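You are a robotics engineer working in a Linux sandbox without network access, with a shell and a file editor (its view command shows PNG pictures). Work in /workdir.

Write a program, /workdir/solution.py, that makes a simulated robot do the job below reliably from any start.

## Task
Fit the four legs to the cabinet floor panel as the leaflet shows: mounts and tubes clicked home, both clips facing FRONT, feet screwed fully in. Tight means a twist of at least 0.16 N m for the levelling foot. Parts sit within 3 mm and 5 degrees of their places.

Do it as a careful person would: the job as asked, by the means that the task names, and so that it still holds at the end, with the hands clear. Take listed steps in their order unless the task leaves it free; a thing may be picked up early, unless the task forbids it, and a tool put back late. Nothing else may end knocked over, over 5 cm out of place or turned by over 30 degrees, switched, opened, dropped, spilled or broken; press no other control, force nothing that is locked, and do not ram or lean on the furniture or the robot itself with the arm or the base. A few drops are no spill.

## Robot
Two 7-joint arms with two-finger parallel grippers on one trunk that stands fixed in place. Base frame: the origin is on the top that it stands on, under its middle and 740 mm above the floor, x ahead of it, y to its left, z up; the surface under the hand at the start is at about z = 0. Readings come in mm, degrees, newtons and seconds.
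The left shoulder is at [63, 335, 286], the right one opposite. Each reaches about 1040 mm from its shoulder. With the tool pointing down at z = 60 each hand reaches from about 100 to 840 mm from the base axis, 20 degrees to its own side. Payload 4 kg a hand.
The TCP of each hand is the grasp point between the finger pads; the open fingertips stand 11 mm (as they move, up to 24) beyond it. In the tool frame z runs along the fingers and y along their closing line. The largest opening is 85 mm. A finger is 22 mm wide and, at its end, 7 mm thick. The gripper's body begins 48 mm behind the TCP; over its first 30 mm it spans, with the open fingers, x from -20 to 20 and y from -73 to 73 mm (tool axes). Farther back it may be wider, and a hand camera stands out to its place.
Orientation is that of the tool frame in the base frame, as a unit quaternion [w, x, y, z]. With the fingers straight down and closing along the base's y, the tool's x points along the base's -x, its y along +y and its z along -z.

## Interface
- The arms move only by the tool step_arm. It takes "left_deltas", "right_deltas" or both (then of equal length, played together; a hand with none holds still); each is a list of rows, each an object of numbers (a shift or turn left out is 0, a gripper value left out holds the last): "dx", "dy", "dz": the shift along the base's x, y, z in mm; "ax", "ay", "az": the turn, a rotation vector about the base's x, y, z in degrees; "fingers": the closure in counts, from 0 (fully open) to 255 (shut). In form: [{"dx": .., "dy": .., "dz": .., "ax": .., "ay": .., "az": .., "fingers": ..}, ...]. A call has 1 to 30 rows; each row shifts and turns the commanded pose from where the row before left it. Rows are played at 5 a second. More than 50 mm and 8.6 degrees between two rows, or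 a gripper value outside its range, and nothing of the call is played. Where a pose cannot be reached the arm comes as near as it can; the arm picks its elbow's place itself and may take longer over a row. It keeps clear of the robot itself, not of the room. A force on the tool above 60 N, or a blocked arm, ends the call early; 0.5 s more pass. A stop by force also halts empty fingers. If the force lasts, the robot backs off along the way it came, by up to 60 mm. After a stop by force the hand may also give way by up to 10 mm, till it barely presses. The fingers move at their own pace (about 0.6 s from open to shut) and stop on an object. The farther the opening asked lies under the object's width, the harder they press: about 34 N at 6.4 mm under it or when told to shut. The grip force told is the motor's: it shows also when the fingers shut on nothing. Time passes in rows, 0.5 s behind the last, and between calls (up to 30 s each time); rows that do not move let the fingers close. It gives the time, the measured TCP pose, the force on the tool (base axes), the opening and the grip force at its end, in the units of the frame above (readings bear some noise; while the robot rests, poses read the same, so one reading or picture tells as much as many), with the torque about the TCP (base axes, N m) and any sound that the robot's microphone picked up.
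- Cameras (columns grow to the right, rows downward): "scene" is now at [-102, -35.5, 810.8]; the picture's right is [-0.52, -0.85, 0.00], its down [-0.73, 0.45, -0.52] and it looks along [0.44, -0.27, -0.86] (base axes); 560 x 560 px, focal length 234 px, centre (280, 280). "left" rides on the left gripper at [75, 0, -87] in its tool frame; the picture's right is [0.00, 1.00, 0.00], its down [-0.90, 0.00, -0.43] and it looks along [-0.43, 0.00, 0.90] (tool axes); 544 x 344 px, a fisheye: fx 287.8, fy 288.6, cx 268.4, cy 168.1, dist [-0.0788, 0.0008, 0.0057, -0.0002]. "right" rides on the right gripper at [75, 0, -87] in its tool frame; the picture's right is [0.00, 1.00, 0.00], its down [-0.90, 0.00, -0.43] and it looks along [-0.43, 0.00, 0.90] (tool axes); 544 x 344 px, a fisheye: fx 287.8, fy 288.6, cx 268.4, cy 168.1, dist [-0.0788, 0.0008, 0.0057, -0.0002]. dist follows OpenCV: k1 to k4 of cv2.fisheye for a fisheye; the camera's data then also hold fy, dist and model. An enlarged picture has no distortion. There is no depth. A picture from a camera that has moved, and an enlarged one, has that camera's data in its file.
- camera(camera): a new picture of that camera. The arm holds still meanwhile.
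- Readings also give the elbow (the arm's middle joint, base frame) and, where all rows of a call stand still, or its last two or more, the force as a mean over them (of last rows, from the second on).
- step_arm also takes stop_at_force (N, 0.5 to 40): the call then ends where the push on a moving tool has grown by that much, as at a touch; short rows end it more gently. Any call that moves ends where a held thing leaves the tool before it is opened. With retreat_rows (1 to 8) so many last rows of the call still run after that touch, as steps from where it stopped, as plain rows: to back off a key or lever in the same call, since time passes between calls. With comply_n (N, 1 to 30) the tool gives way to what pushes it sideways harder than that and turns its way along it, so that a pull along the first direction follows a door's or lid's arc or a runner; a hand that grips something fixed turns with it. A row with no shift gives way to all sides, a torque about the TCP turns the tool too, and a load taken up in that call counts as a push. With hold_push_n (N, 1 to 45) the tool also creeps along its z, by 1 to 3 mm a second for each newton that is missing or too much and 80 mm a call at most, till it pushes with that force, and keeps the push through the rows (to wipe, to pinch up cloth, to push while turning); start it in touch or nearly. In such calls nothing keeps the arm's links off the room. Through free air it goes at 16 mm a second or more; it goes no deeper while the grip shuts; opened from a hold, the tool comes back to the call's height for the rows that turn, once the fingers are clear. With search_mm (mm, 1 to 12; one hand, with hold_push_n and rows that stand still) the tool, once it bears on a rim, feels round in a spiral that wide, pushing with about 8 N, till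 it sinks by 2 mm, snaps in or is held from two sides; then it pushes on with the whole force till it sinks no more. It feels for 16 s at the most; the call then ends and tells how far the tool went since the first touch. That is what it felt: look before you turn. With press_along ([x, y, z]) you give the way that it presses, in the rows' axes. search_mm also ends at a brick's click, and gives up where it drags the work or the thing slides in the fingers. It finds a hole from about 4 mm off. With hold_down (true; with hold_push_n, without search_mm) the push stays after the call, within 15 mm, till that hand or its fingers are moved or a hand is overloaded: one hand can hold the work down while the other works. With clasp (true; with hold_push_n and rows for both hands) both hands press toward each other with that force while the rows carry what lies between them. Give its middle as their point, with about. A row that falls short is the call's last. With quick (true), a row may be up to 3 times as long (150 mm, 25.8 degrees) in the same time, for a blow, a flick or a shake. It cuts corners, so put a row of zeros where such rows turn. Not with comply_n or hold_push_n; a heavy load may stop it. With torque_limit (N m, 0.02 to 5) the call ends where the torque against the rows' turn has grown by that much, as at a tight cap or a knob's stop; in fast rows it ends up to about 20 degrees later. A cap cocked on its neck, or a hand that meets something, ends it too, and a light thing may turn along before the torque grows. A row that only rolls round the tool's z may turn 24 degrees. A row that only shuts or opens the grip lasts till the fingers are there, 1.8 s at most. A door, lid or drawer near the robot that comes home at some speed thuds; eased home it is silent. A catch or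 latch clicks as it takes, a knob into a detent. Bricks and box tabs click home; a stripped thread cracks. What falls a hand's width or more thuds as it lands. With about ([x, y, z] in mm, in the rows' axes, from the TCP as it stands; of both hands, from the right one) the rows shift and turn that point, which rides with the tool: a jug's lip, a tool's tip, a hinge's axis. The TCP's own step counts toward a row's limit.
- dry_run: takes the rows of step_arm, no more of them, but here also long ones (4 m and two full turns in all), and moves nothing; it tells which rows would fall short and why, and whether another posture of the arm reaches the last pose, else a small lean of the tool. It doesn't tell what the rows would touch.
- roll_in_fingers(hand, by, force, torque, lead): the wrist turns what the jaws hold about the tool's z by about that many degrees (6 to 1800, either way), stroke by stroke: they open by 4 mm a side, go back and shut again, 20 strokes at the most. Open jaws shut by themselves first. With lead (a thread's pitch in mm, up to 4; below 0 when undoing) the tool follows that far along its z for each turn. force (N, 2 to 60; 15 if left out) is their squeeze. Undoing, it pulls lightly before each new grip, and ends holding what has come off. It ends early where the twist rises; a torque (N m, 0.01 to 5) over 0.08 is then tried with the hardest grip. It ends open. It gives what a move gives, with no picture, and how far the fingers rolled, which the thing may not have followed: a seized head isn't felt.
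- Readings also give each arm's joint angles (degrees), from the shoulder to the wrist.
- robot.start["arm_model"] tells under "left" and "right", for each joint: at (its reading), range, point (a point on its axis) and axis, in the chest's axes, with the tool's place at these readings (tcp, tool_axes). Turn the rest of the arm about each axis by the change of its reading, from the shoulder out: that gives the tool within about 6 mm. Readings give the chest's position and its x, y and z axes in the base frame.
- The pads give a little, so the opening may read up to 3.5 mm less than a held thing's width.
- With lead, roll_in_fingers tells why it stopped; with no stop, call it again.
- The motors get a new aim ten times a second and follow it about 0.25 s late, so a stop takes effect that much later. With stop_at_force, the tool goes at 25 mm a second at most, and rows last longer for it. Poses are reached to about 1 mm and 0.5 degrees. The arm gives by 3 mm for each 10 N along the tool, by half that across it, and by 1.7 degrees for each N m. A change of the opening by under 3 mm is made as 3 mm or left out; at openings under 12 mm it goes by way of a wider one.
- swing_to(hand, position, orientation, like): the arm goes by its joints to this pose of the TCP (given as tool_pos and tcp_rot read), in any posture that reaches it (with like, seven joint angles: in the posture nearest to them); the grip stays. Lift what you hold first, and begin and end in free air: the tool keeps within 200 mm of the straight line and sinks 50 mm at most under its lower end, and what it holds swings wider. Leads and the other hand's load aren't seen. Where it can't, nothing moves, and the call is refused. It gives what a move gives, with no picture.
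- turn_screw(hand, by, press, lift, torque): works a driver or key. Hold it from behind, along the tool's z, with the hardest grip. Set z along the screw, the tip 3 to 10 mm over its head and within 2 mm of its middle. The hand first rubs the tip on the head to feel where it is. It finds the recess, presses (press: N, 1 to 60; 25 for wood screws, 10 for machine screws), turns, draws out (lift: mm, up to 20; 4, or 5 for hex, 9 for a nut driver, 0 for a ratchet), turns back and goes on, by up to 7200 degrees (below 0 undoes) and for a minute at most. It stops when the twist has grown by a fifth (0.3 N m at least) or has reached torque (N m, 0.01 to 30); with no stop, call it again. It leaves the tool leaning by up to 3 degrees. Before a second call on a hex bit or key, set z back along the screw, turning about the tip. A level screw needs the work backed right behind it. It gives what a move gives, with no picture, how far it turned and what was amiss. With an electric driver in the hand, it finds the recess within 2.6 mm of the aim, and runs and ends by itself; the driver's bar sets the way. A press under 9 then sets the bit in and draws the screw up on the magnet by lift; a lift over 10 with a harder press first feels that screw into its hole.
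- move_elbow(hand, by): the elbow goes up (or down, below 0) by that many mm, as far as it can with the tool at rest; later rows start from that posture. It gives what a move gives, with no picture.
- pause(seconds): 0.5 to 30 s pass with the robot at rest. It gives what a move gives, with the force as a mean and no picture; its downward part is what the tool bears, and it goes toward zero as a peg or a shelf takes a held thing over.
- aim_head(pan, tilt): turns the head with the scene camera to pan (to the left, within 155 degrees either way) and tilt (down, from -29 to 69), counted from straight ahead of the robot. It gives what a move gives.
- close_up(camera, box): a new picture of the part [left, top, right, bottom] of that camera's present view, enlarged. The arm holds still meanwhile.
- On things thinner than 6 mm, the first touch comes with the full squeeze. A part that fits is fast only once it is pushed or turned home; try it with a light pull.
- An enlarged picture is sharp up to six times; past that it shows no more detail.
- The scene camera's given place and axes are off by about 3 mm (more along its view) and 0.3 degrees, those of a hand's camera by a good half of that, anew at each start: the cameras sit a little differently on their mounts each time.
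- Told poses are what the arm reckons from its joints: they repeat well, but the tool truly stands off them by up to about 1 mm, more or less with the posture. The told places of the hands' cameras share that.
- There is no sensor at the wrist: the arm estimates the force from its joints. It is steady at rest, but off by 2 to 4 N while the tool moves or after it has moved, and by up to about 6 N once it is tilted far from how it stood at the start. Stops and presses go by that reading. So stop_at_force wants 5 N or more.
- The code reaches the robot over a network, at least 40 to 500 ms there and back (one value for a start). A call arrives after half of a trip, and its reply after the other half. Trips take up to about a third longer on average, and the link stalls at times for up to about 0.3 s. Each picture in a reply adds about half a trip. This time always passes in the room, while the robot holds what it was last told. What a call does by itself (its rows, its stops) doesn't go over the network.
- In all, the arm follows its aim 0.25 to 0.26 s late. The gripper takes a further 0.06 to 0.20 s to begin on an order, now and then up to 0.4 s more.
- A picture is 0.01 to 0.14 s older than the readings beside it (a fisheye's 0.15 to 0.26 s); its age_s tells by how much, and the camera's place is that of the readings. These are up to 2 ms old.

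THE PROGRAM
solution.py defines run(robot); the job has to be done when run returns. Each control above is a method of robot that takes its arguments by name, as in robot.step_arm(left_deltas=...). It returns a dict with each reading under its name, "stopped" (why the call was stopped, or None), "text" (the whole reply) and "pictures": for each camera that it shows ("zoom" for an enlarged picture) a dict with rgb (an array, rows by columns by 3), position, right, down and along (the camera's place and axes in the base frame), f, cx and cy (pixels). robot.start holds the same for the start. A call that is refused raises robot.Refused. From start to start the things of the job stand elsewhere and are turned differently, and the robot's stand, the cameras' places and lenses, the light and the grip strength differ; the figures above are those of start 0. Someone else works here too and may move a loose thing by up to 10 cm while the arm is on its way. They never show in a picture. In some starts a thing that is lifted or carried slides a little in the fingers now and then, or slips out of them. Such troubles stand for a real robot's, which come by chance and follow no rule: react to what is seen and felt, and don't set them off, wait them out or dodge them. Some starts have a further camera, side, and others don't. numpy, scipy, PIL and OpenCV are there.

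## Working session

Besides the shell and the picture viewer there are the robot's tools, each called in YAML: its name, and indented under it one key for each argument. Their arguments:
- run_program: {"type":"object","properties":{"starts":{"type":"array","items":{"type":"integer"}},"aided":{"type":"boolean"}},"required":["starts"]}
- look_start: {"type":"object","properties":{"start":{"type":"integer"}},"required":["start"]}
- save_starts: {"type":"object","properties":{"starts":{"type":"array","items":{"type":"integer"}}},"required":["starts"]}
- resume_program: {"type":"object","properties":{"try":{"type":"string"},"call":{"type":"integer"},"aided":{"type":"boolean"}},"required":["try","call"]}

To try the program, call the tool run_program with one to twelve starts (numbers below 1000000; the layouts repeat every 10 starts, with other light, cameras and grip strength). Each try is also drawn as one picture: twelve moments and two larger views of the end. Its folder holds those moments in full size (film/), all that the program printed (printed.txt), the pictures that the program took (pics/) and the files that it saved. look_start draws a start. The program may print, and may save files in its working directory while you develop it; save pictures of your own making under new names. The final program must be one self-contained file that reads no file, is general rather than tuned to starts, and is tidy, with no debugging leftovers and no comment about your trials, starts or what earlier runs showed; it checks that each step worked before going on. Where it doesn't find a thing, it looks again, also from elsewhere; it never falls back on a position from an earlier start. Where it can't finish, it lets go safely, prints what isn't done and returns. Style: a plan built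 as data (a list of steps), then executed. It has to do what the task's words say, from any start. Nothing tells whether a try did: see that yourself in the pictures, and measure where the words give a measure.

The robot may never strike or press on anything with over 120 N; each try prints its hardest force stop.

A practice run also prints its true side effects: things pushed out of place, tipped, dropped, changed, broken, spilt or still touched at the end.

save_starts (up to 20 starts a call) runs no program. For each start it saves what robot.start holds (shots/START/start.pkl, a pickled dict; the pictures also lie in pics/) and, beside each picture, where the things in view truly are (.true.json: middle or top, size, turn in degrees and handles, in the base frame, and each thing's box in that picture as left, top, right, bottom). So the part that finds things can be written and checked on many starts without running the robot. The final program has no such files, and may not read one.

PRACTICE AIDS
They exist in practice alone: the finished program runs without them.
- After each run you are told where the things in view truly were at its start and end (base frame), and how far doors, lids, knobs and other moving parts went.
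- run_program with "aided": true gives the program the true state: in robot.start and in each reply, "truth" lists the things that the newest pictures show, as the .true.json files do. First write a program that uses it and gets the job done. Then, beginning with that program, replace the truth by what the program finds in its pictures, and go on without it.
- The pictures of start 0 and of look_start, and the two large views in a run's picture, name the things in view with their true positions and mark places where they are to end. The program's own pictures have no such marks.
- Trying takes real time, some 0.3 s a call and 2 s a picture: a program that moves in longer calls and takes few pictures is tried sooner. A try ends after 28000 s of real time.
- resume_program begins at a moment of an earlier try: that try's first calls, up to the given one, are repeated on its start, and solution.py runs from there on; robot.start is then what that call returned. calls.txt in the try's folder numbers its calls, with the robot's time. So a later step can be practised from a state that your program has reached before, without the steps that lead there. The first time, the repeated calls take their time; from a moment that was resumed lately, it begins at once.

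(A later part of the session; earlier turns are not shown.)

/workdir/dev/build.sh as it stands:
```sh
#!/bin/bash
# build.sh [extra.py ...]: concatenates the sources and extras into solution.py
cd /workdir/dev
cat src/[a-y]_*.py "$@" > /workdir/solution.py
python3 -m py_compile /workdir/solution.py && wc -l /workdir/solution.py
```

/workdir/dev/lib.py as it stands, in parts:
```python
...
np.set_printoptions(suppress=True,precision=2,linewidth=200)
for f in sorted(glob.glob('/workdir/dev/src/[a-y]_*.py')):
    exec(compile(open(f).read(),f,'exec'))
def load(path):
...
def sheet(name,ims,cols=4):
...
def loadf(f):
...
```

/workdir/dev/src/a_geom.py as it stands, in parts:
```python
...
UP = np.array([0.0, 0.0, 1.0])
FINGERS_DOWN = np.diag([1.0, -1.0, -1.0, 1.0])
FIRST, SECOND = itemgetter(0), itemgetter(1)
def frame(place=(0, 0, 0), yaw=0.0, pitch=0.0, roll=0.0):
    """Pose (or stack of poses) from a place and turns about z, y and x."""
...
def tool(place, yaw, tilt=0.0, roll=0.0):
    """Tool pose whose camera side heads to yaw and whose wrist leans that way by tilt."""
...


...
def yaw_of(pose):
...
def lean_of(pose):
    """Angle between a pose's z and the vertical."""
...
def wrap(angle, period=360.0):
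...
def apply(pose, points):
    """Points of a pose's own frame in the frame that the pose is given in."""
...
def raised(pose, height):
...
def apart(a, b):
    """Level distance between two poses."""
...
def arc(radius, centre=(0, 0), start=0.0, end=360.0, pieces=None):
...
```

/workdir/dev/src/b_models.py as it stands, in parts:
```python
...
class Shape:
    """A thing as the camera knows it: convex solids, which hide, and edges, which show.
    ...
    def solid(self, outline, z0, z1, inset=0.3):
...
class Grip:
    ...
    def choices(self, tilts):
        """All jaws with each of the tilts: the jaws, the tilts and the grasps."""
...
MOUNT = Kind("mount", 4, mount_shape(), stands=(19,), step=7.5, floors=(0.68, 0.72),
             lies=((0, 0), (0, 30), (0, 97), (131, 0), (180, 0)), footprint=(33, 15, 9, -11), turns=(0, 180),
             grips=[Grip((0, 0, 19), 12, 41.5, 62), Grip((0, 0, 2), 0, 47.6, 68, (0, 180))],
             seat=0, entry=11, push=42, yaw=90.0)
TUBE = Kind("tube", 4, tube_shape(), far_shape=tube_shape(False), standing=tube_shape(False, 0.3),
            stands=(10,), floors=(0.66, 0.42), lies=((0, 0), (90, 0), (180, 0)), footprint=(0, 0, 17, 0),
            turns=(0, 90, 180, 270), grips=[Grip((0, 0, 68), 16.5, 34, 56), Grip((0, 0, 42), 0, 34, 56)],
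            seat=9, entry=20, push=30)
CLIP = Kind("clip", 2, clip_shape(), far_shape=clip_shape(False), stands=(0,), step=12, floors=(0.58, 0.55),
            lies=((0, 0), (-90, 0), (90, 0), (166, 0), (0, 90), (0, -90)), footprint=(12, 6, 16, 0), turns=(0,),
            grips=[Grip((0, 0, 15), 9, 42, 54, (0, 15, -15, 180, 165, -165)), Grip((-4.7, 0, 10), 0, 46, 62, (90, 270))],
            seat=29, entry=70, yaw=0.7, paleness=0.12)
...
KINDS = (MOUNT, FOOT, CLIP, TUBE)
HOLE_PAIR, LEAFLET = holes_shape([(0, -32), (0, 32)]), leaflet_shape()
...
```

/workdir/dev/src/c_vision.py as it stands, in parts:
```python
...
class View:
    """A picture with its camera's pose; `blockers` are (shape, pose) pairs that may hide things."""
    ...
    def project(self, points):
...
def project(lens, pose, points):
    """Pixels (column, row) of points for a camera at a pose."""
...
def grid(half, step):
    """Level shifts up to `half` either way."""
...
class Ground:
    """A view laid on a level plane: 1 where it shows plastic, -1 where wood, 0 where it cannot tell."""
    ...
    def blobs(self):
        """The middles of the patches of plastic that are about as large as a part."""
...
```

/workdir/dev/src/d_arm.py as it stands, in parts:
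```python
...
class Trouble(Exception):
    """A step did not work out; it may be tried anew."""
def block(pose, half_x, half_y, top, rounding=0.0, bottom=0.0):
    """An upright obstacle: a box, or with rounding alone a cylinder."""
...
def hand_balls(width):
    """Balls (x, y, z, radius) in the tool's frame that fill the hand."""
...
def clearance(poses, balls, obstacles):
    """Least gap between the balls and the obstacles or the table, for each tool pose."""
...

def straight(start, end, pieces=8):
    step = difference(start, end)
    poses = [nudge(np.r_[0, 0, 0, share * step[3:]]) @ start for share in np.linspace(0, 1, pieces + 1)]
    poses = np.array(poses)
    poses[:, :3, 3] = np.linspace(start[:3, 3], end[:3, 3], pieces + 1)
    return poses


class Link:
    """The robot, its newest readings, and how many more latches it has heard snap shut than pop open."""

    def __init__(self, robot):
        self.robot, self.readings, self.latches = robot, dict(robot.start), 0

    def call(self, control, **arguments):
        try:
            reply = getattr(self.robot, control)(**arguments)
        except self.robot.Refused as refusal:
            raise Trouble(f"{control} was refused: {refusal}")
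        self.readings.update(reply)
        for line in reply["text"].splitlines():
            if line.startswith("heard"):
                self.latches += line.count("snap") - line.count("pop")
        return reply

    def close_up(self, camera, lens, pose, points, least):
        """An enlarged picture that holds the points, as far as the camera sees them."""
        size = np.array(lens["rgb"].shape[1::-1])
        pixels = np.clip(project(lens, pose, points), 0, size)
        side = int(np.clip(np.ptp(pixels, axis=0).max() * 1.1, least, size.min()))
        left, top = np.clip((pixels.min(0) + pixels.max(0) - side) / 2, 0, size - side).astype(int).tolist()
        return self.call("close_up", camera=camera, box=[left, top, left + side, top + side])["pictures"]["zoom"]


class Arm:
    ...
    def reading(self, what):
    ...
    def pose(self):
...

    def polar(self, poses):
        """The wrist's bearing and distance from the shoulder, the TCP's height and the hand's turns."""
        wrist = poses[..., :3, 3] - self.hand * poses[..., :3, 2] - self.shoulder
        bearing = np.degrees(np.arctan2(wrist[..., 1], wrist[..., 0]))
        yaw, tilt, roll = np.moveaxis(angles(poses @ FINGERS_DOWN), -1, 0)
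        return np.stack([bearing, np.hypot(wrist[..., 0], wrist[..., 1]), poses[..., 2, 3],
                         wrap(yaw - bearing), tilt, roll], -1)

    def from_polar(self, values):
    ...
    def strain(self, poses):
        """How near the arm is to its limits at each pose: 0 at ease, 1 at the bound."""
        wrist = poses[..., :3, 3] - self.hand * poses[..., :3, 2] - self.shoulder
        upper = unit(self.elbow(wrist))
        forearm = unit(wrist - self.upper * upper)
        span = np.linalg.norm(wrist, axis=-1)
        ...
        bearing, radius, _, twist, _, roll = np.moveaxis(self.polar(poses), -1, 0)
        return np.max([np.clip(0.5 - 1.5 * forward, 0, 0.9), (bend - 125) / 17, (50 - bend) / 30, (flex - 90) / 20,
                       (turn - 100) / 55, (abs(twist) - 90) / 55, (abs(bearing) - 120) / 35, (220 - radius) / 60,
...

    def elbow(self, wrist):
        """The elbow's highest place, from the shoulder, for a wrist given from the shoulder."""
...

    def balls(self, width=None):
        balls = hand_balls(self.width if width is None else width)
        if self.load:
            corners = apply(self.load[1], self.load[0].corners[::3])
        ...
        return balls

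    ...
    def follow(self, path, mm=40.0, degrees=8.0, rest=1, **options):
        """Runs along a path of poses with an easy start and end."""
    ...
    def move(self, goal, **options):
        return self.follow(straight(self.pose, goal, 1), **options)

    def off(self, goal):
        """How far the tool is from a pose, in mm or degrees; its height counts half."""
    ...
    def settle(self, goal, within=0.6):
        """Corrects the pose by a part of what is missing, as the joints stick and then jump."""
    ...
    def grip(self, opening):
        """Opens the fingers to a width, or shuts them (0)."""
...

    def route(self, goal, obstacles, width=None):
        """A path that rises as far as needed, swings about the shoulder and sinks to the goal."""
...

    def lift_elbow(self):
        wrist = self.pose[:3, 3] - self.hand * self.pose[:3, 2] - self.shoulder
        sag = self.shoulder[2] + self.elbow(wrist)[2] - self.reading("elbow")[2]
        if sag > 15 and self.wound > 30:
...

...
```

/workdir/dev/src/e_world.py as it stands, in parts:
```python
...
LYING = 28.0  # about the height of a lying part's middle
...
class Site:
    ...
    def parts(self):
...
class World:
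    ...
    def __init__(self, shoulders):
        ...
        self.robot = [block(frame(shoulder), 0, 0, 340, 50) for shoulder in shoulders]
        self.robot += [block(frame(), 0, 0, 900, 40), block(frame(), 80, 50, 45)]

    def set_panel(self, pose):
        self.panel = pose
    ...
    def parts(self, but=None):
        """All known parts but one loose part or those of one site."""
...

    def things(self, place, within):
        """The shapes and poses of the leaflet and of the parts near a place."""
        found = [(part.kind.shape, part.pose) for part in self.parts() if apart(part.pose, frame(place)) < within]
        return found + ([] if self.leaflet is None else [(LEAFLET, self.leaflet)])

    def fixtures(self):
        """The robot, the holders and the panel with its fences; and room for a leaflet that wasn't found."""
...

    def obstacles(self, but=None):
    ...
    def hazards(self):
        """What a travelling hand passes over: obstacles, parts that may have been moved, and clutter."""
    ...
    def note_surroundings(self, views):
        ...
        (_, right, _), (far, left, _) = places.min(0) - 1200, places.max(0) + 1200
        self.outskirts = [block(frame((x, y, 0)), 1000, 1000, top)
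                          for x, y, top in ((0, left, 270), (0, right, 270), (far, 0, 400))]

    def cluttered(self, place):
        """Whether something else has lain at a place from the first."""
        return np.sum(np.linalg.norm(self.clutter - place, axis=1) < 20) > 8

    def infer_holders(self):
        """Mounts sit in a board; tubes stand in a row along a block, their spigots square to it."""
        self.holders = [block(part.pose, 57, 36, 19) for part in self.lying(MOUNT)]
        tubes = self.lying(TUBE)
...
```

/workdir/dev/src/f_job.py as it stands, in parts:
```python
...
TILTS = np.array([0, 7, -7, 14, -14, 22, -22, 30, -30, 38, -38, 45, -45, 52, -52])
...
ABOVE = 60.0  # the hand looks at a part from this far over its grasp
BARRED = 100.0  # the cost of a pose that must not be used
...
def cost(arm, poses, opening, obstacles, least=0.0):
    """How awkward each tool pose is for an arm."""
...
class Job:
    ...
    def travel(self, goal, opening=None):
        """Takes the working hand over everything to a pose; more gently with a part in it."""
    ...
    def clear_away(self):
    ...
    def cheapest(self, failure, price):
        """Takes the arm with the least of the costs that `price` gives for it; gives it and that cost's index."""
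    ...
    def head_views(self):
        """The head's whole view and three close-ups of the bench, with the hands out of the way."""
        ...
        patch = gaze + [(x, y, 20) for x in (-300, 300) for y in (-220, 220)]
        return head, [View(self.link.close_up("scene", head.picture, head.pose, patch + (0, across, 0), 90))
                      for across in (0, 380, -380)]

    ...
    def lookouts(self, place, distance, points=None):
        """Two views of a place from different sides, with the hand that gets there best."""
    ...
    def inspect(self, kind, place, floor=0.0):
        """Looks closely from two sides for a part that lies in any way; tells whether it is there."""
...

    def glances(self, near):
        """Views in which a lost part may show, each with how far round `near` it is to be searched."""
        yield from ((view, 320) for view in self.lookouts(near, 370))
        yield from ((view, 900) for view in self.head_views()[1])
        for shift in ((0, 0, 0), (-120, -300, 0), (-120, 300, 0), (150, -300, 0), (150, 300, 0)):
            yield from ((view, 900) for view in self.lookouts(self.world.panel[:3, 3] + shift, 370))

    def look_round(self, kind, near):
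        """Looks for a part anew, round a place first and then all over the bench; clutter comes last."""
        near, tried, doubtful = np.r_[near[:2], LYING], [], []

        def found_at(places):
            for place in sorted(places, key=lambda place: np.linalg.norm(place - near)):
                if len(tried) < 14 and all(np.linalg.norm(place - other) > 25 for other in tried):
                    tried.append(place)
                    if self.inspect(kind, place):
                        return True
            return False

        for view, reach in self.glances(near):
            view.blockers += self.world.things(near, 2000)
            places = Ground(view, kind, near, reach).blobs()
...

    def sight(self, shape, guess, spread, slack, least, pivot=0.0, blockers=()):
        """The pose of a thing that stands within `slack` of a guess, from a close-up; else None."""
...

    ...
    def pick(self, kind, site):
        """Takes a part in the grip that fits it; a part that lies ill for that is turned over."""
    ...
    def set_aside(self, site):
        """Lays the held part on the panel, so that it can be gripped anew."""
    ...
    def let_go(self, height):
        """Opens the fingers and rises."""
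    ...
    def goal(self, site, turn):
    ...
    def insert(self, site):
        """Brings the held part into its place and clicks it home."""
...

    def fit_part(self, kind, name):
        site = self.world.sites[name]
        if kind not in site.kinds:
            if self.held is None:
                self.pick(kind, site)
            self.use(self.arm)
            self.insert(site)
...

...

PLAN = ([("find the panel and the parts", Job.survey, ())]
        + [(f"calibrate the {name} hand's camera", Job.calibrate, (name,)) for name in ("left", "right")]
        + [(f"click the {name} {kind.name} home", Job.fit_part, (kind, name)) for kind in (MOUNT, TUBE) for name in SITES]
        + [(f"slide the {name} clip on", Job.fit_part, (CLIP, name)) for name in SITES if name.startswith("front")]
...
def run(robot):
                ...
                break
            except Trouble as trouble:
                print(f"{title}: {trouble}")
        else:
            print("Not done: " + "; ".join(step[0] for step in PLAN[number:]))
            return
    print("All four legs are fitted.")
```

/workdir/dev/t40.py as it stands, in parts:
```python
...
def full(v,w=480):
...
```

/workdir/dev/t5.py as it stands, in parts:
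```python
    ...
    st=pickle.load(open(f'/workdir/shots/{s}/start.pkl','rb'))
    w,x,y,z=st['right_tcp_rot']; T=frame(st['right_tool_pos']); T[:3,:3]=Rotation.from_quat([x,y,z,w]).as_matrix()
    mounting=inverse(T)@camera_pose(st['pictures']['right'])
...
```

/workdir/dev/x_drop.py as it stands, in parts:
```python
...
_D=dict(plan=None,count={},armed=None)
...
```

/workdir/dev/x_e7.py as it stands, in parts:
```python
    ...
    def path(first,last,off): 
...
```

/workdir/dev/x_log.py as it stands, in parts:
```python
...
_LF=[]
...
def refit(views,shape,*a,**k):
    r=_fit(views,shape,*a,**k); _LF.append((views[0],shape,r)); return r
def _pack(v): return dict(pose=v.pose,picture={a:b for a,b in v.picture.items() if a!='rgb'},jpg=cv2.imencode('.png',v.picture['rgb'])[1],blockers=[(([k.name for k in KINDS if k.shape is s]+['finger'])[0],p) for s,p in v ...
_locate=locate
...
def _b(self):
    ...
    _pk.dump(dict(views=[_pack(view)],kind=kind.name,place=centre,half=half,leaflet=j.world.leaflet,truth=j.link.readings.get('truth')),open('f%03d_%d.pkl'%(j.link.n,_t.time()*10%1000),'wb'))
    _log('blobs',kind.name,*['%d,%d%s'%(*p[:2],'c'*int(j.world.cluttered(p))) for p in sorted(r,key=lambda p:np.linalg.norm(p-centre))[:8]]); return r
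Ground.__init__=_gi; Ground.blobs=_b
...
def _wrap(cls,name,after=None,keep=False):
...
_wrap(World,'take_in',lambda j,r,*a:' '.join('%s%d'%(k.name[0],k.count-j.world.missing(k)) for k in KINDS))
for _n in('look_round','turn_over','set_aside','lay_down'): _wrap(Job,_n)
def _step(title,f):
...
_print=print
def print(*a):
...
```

View /workdir/pics/m1.png

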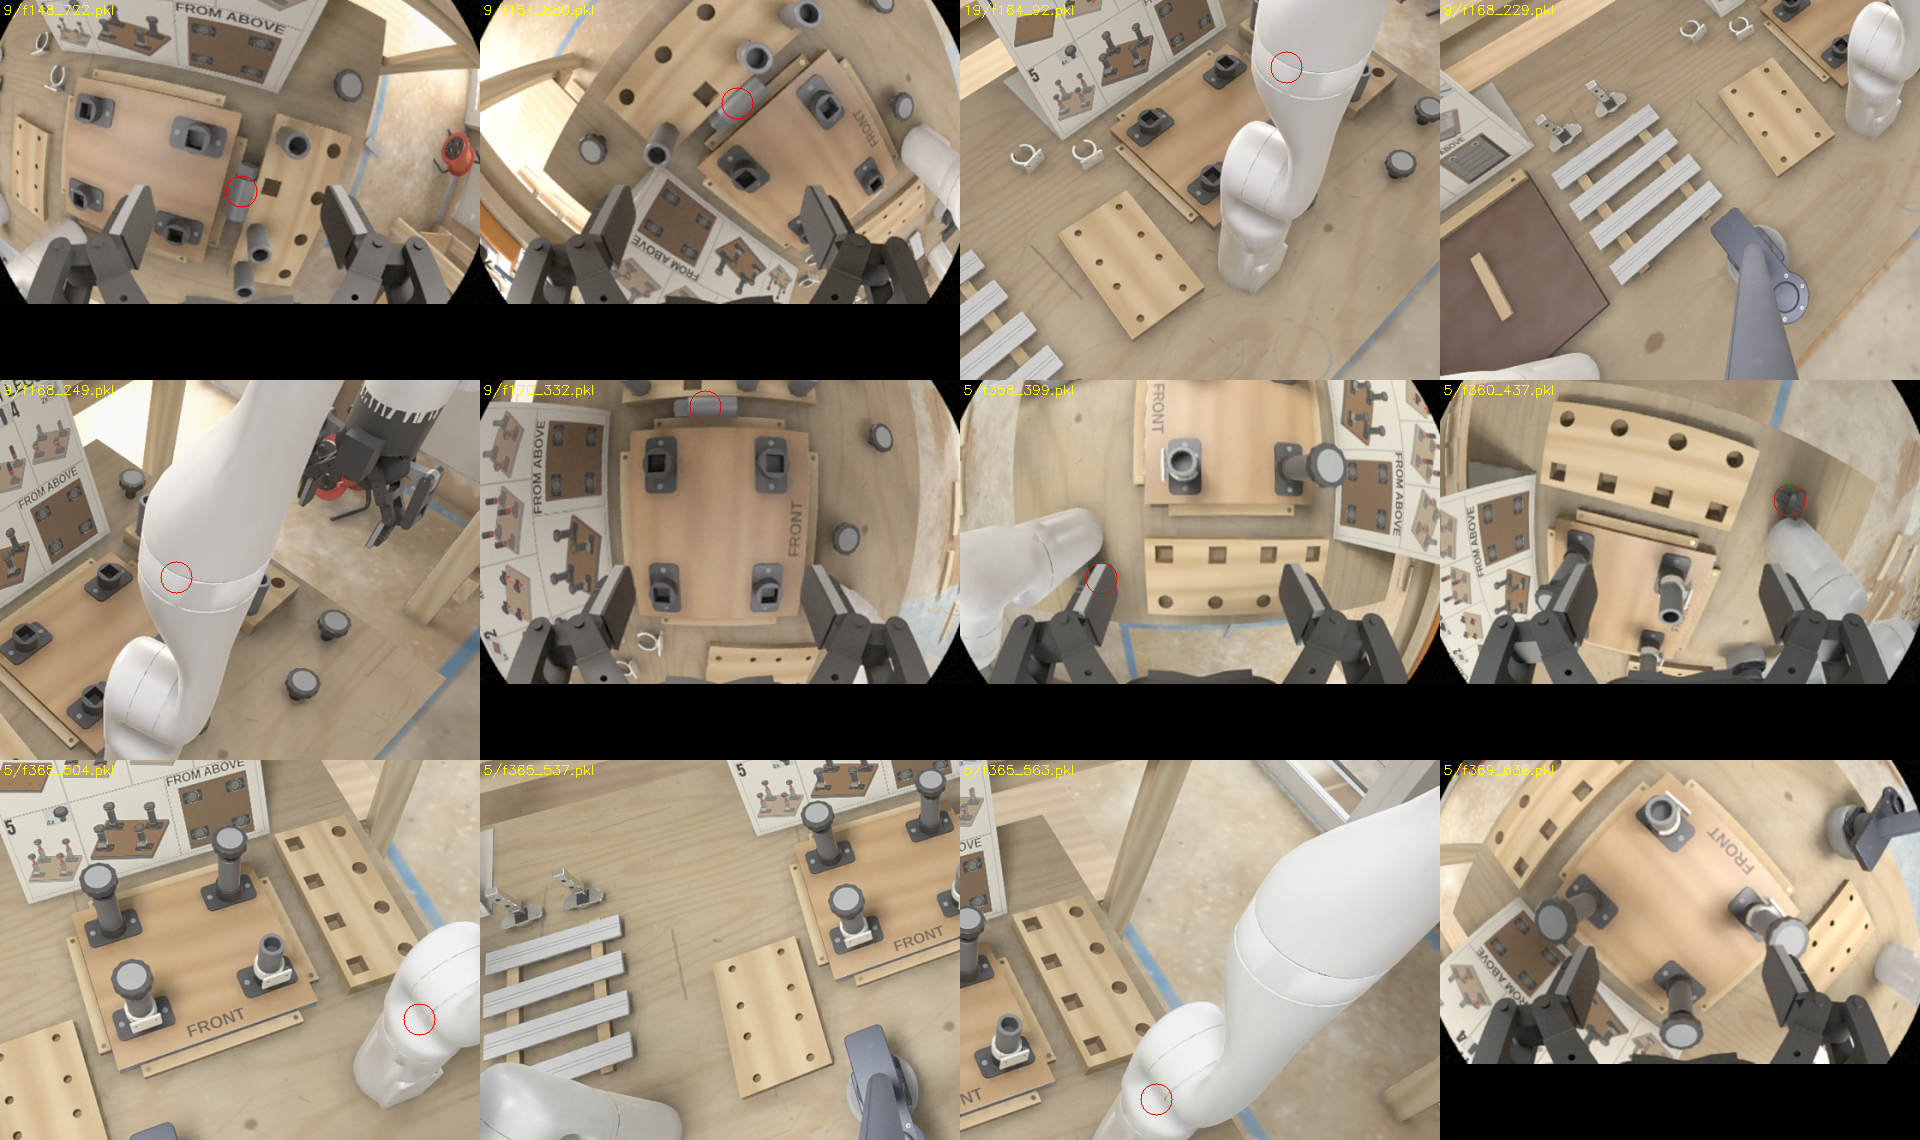

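```bash
cd /workdir/dev; export OMP_NUM_THREADS=1 OPENBLAS_NUM_THREADS=1; cp -r src src_042
cat > /tmp/e1.py <<'E'
import re
def sub(f,a,b,n=1):
    p='/workdir/dev/src/'+f; s=open(p).read(); assert s.count(a)>=1,(f,a); assert n==0 or s.count(a)==n,(f,a,s.count(a)); open(p,'w').write(s.replace(a,b))
def cut(f,a,b,new):
    p='/workdir/dev/src/'+f; s=open(p).read(); i=s.index(a); j=s.index(b,i) if b else len(s); open(p,'w').write(s[:i]+new+s[j:])
E
cp /tmp/e1.py ed.py
cat > /tmp/p.py <<'E'
import sys; sys.path.insert(0,'/workdir/dev')
from ed import *
cut('d_arm.py','def straight(','class Link','''def rod(start, end, radius):
    """A shape and its pose that wrap the line between two points."""
    shape, (x, y, z) = Shape(), np.subtract(end, start)
    shape.solid(arc(radius, pieces=12), -radius, np.linalg.norm([x, y, z]) + radius)
    return shape, frame(start, *np.degrees([np.arctan2(y, x), np.arctan2(np.hypot(x, y), z)]))


''')
sub('d_arm.py','self.follow(straight(self.pose, goal, 1), **options)','self.follow(np.array([self.pose, goal]), **options)')
cut('d_arm.py','    def route(','    def lift_elbow','''    def route(self, goal, obstacles):
        """A path that rises as far as needed, swings about the shoulder and sinks to the goal.

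        Where no path keeps all margins, the best one will do if it is hardly tighter than its ends.
        """
        start, balls, share, ways = self.pose, self.balls(), np.linspace(0, 1, 25), []
        ends, hump = self.polar(np.array([start, goal])), np.sin(np.pi * share)
        allowed = max(1.05, self.strain(np.array([start, goal])).max() + 0.05)
        shapes = product(np.arange(ends[:, 2].min(), 420, 15), (0, 50, 120, -70, -140, -210), (0, 1))
        for floor, bulge, upright in sorted(shapes, key=lambda way: way[0] + abs(way[1]) / 2 + 100 * way[2]):
            values = ends[0] + np.outer(share, ends[1] - ends[0])
            values[:, 1] += bulge * hump
            values[:, 2] = np.maximum(values[:, 2], floor)
            values[:, 4:] *= 1 - upright * hump[:, None]
            swing = self.from_polar(values)
            faults = np.max([100 * (self.strain(swing) - allowed), 12 - clearance(swing, balls, obstacles),
                             -clearance(swing, balls, [self.neighbour])], 0).clip(0)
            ways.append((faults.sum(), faults, swing))
            if not faults.any():
                break
        _, faults, swing = min(ways, key=FIRST)
        if faults.max() > max(faults[0], faults[-1]) + 8:
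            raise Trouble(f"no free way for the {self.name} hand")
        return np.concatenate([[start], swing, [goal]])

''')
sub('d_arm.py','''    def polar(self, poses):
        """The wrist's bearing and distance from the shoulder, the TCP's height and the hand's turns."""
        wrist = poses[..., :3, 3] - self.hand * poses[..., :3, 2] - self.shoulder
''','''    def wrist(self, poses):
        """The wrist's place, from the shoulder, for each tool pose."""
        return poses[..., :3, 3] - self.hand * poses[..., :3, 2] - self.shoulder

    def polar(self, poses):
        """The wrist's bearing and distance from the shoulder, the TCP's height and the hand's turns."""
        wrist = self.wrist(poses)
''')
sub('d_arm.py','''        wrist = poses[..., :3, 3] - self.hand * poses[..., :3, 2] - self.shoulder
        upper''','''        wrist = self.wrist(poses)
        upper''')
sub('d_arm.py','''        wrist = self.pose[:3, 3] - self.hand * self.pose[:3, 2] - self.shoulder
        sag = self.shoulder[2] + self.elbow(wrist)[2]''','''        sag = self.shoulder[2] + self.elbow(self.wrist(self.pose))[2]''')
sub('d_arm.py','''    def balls(self, width=None):
        balls = hand_balls(self.width if width is None else width)
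''','''    def limbs(self):
        """The shapes and poses of the arm's column and links."""
        joints = [self.shoulder * [1, 1, 0], self.shoulder, self.reading("elbow"),
                  self.shoulder + self.wrist(self.pose), self.pose[:3, 3]]
        return [rod(*piece) for piece in zip(joints, joints[1:], (50, 65, 65, 75))]

    def balls(self):
        balls = hand_balls(self.width)
''')
E
python3 /tmp/p.py
cat > t41.py <<'E'
from lib import *
class R:
    class Refused(Exception): pass
    start=pickle.load(open('/workdir/shots/4/start.pkl','rb'))
j=Job(R)
ims=[]
for cam in ('scene','right','left'):
    v=View(R.start['pictures'][cam]); im=v.picture['rgb'].copy()
    for a in j.arms:
        for s,p in a.limbs()[:4 if cam=='scene' else 1]:
            px=v.project(apply(p,s.corners)).astype(np.int32)
            cv2.polylines(im,[cv2.convexHull(px)],True,(255,0,0),1)
    ims.append(im)
vs,d=loadf(glob.glob('/workdir/runs/042_start15/f360*')[0]); v=vs[0]; im=v.picture['rgb'].copy()
for s,p in j.arms[0].limbs()[:1]:
    for z in range(0,200,25): cv2.polylines(im,[v.project(apply(p,np.c_[arc(50),np.full(161,z)])).astype(np.int32)],True,(255,0,0),1)
ims.append(im)
sheet('m1',ims,2)
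E
python3 t41.py
```

```text
(no output)
```

View /workdir/pics/m1.png

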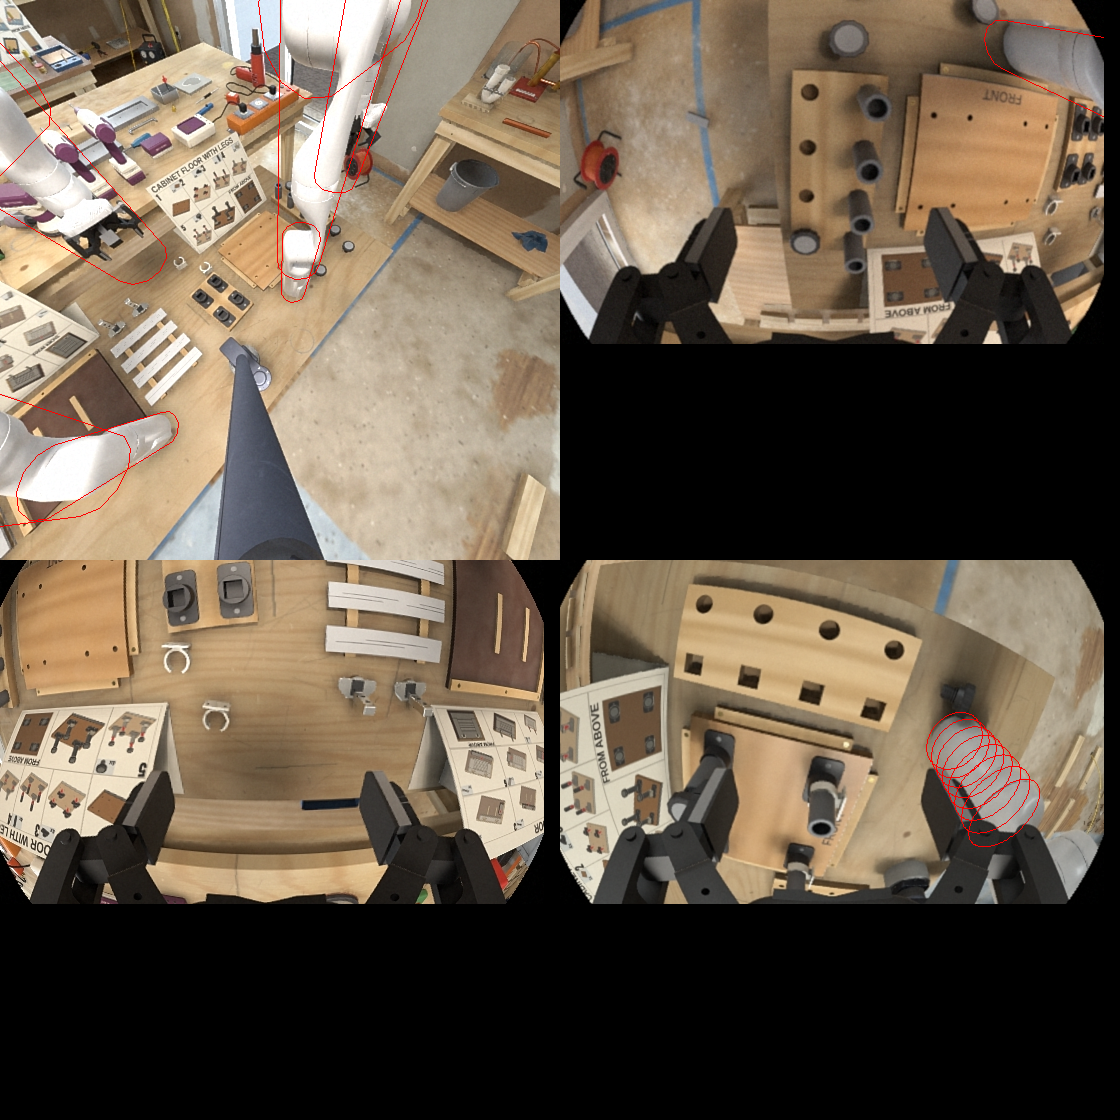

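```bash
cd /workdir/dev; export OMP_NUM_THREADS=1 OPENBLAS_NUM_THREADS=1
cat > /tmp/p.py <<'E'
import sys; sys.path.insert(0,'/workdir/dev')
from ed import *
sub('d_arm.py','arc(radius, pieces=12), -radius, np','arc(radius, pieces=12), 0, np')
cut('d_arm.py','    def limbs(','    def balls','''    def limbs(self):
        """The shapes and poses of the upper arm, the forearm and the hand."""
        joints = [self.shoulder, self.reading("elbow"), self.shoulder + self.wrist(self.pose), self.pose[:3, 3]]
        return [rod(start, end, 62) for start, end in zip(joints, joints[1:])]

''')
sub('e_world.py','''        self.robot += [block(frame(), 0, 0, 900, 40), block(frame(), 80, 50, 45)]
''','''        self.robot += [block(frame(), 0, 0, 900, 40), block(frame(), 80, 50, 45)]
        self.columns = [rod(shoulder * [1, 1, 0], shoulder, 50) for shoulder in shoulders]
''')
cut('e_world.py','    def things(','    def fixtures','''    def things(self, place, within):
        """The shapes and poses of the arms' columns, of the leaflet and of the parts near a place."""
        found = [(part.kind.shape, part.pose) for part in self.parts() if apart(part.pose, frame(place)) < within]
        return found + self.columns + ([] if self.leaflet is None else [(LEAFLET, self.leaflet)])

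''')
cut('e_world.py','        self.outskirts = [block(frame((x, y, 0)), 1000','    def infer_holders','''        self.outskirts = [block(frame((x, y, 0)), 1000, 1000, top)
                          for x, y, top in ((0, left, 270), (0, right, 270), (far, 0, 400), (-1070, 0, 400))]

    def remoteness(self, place, near):
        """How far a find is from where a part was lost; more if something has lain there from the first."""
        if clearance(frame(place), np.zeros((1, 4)), self.robot + self.outskirts) <= 0:
            return np.inf
        return np.linalg.norm(place - near) + 170 * (np.sum(np.linalg.norm(self.clutter - place, axis=1) < 20) > 8)

''')
sub('f_job.py','''        return head, [View(self.link.close_up("scene", head.picture, head.pose, patch + (0, across, 0), 90))
                      for across in (0, 380, -380)]''','''        pictures = [self.link.close_up("scene", head.picture, head.pose, patch + (0, y, 0), 90) for y in (0, 380, -380)]
        limbs = [limb for arm in self.arms for limb in arm.limbs()]
        return head, [View(picture, blockers=limbs) for picture in pictures]''')
cut('f_job.py','    def glances(','    def sight(','''    def glances(self, near):
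        """Views in which a lost part may show, each with how remote a find in it may be."""
        yield from ((view, 300) for view in self.lookouts(near, 370))
        yield from ((view, 400) for view in self.head_views()[1])
        for step, reach in ((170, 500), (340, 900)):
            for shift in ((0, -step, 0), (0, step, 0), (-step / 2, 0, 0), (step / 2, 0, 0)):
                yield from ((view, reach) for view in self.lookouts(near + shift, 370))

    def look_round(self, kind, near):
        """Looks for a part anew, round a place first and then farther and farther off."""
        near, finds, tried = np.r_[near[:2], LYING], [], []
        for view, reach in self.glances(near):
            view.blockers += self.world.things(near, 2000)
            finds += [(self.world.remoteness(place, near), place) for place in Ground(view, kind, near, reach).blobs()]
            for remoteness, place in sorted(finds, key=FIRST):
                if remoteness < reach and len(tried) < 16 and all(np.linalg.norm(place - old) > 25 for old in tried):
                    tried.append(place)
                    if self.inspect(kind, place):
                        return

''')
sub('f_job.py','''    def fit_part(self, kind, name):
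        site = self.world.sites[name]
        if kind not in site.kinds:
            if self.held is None:
                self.pick(kind, site)
''','''    def face_clip(self, site):
        """Sees how a seated clip faces, and turns it to FRONT if it is off."""
        home = site.home(CLIP)
        views = list(self.lookouts(apply(home, (-25, 0, CLIP.top)), 200, home[:3, 3] + grid(35, 35) + 15 * UP))
        for view in views:
            view.blockers += [(part.kind.shape, part.pose) for part in self.world.parts() if part.kind is not CLIP]
        guesses = home @ frame(yaw=np.arange(-180, 180, 10))
        pose, score, _ = refit(views, CLIP.shape, guesses, [1, 1, 1, 0.01, 0.01, 5], home) if views else (home, 0, 0)
        if score < 0.3:
            raise Trouble("the clip could not be made out")
        turns = np.linspace(wrap(yaw_of(pose) - yaw_of(home)), 0, 24)
        if abs(turns[0]) > 3:
            ways = home @ frame(yaw=turns) @ CLIP.grip.choices(TILTS)[2][:, None]
            arm, index = self.cheapest("the turned clip cannot be reached", lambda arm: (
                cost(arm, ways, CLIP.grip.opening, self.world.obstacles(site)).max(1)
                + lean_of(ways[:, 0] @ FINGERS_DOWN) / 4))
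            self.hold = CLIP.grip
            self.travel(raised(ways[index, 0], CLIP.entry + 20), CLIP.grip.opening)
            if not arm.move(ways[index, 0], mm=5, stop_at_force=10):
                arm.settle(ways[index, 0])
                arm.grip(0)
                arm.follow(ways[index], degrees=3)
                arm.settle(ways[index, -1])
            self.let_go(CLIP.entry + 20)
            raise Trouble("the clip had to be turned to FRONT")

    def fit_part(self, kind, name):
        site = self.world.sites[name]
        if kind not in site.kinds:
            if self.held is None:
                if CLIP in site.kinds:
                    self.face_clip(site)
                self.pick(kind, site)
''')
sub('f_job.py','''

PLAN = (''','''
    def give_up(self):
        """Sets down what the hand holds and takes the hands away."""
        if self.held:
            with suppress(Trouble):
                self.set_aside(self.world.sites["back left"])
        with suppress(Trouble):
            if self.held:
                self.arm.move(raised(self.arm.pose, -self.arm.pose[2, 3]), mm=4, stop_at_force=6)
                self.let_go(ABOVE)
            self.clear_away()


PLAN = (''')
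sub('f_job.py','''        else:
            print("Not done''','''        else:
            job.give_up()
            print("Not done''')
sub('f_job.py','except Trouble as trouble:','except (Trouble, ValueError) as trouble:')
E
python3 /tmp/p.py
python3 - <<'E'
s=open('/workdir/dev/x_log.py').read()
s=s.replace("""'%d,%d%s'%(*p[:2],'c'*int(j.world.cluttered(p))) for p in sorted(r,key=lambda p:np.linalg.norm(p-centre))[:8]""","""'%d,%d/%.0f'%(*p[:2],j.world.remoteness(p,centre)) for p in sorted(r,key=lambda p:j.world.remoteness(p,centre))[:5]""")
s=s.replace("for _n in('look_round'","""_wrap(Job,'face_clip',lambda j,r,s:'yaw %.1f'%wrap(yaw_of(_LF[-1][2][0])-yaw_of(s.pose)),True)
for _n in('look_round'""")
s=s.replace("""([k.name for k in KINDS if k.shape is s]+['finger'])[0],p) for s,p in v.blockers if s is not LEAFLET]""","""([k.name for k in KINDS if k.shape is s]+['finger'])[0],p) for s,p in v.blockers if s is not LEAFLET and len(s.solids)>1]""")
open('/workdir/dev/x_log.py','w').write(s)
E
cat > t42.py <<'E'
from lib import *
class R:
    class Refused(Exception): pass
    start=pickle.load(open('/workdir/shots/4/start.pkl','rb'))
j=Job(R); rng=np.random.default_rng(0)
w=j.world; w.set_panel(frame((275,-380,19))); w.leaflet=frame((457,-380,0))
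for s in w.sites.values(): s.kinds=[MOUNT,TUBE]
w.missing=lambda k:0
def put(a,p):
    q=Rotation.from_matrix(p[:3,:3]).as_quat(); j.link.readings[a.name+'_tcp_rot']=np.r_[q[3],q[:3]]; j.link.readings[a.name+'_tool_pos']=p[:3,3]
for a in j.arms:
    n=4000
    P=tool(np.c_[rng.uniform(0,650,n),rng.uniform(-800,200,n),rng.uniform(20,200,n)],rng.uniform(0,360,n),rng.uniform(-70,70,n),rng.uniform(-15,15,n))
    P=P[cost(a,P,60,w.obstacles())<BARRED]; print(len(P)); bad=0; t=time.time(); soft=0
    for k in range(60):
        s,g=raised(P[k],40),raised(P[k+60],40)
        if k%3==0: g=a.from_polar([45 if a.name == "left" else -90, 300, 330, 0, 0, 0])
        put(a,s)
        try:
            t1=time.time(); path=a.route(g,w.hazards()); soft+=time.time()-t1>0.6
        except Trouble as e:
            bad+=1; print(a.polar(s),a.polar(g),a.strain(np.array([s,g])))
    print(a.name,'bad',bad,'slow',soft,time.time()-t)
E
python3 t42.py
```

```text
1409
[118.52 521.33  95.24  70.32  66.22  12.27] [  26.2   680.44  105.37 -110.32   48.46  -12.06] [0.73 0.37]
[-78.63 438.79 195.94  27.28  16.32   7.98] [121.85 363.29 168.76 -10.85  51.37 -10.89] [0.   0.24]
right bad 2 slow 0 1.7401759624481201
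812
left bad 0 slow 0 0.7815849781036377
```

```bash
cd /workdir/dev; export OMP_NUM_THREADS=1 OPENBLAS_NUM_THREADS=1
cat > /tmp/p.py <<'E'
import sys; sys.path.insert(0,'/workdir/dev')
from ed import *
cut('d_arm.py','        return np.max([np.clip(0.5 - 1.5','    def elbow(','''        inward = -bearing * np.sign(self.shoulder[1])
        return np.max([np.clip(0.5 - 1.5 * forward, 0, 0.9), (bend - 125) / 17, (50 - bend) / 30, (flex - 90) / 20,
                       (turn - 100) / 55, (abs(twist) - 90) / 55, (inward - 70) / 18, (-inward - 120) / 35,
                       (220 - radius) / 60, (lean_of(poses @ FINGERS_DOWN) - 45) / 30, (abs(roll) - 8) / 17], 0)

''')
E
python3 /tmp/p.py; python3 t42.py
cat >> x_drop.py <<'E'
_goal=Job.goal
def _g2(self,site,turn):
    if self.held.kind is CLIP and sum(CLIP in s.kinds for s in self.world.sites.values())==_SEED%2:
        if 'err' not in _D: _D['err']=_D['rnd'].choice([-25,-8,5,18]); _print('> clip err',_D['err'])
        turn+=_D['err']
    return _goal(self,site,turn)
Job.goal=_g2
E
./build.sh x_log.py x_drop.py
```

```text
1378
[-55.13 267.16 159.81 -60.33 -51.35   3.67] [ 38.39 683.67 148.56  -0.08 -10.71   2.02] [0.9  0.53]
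right bad 1 slow 0 1.3269321918487549
771
left bad 0 slow 0 0.5561211109161377
1960 /workdir/solution.py
```

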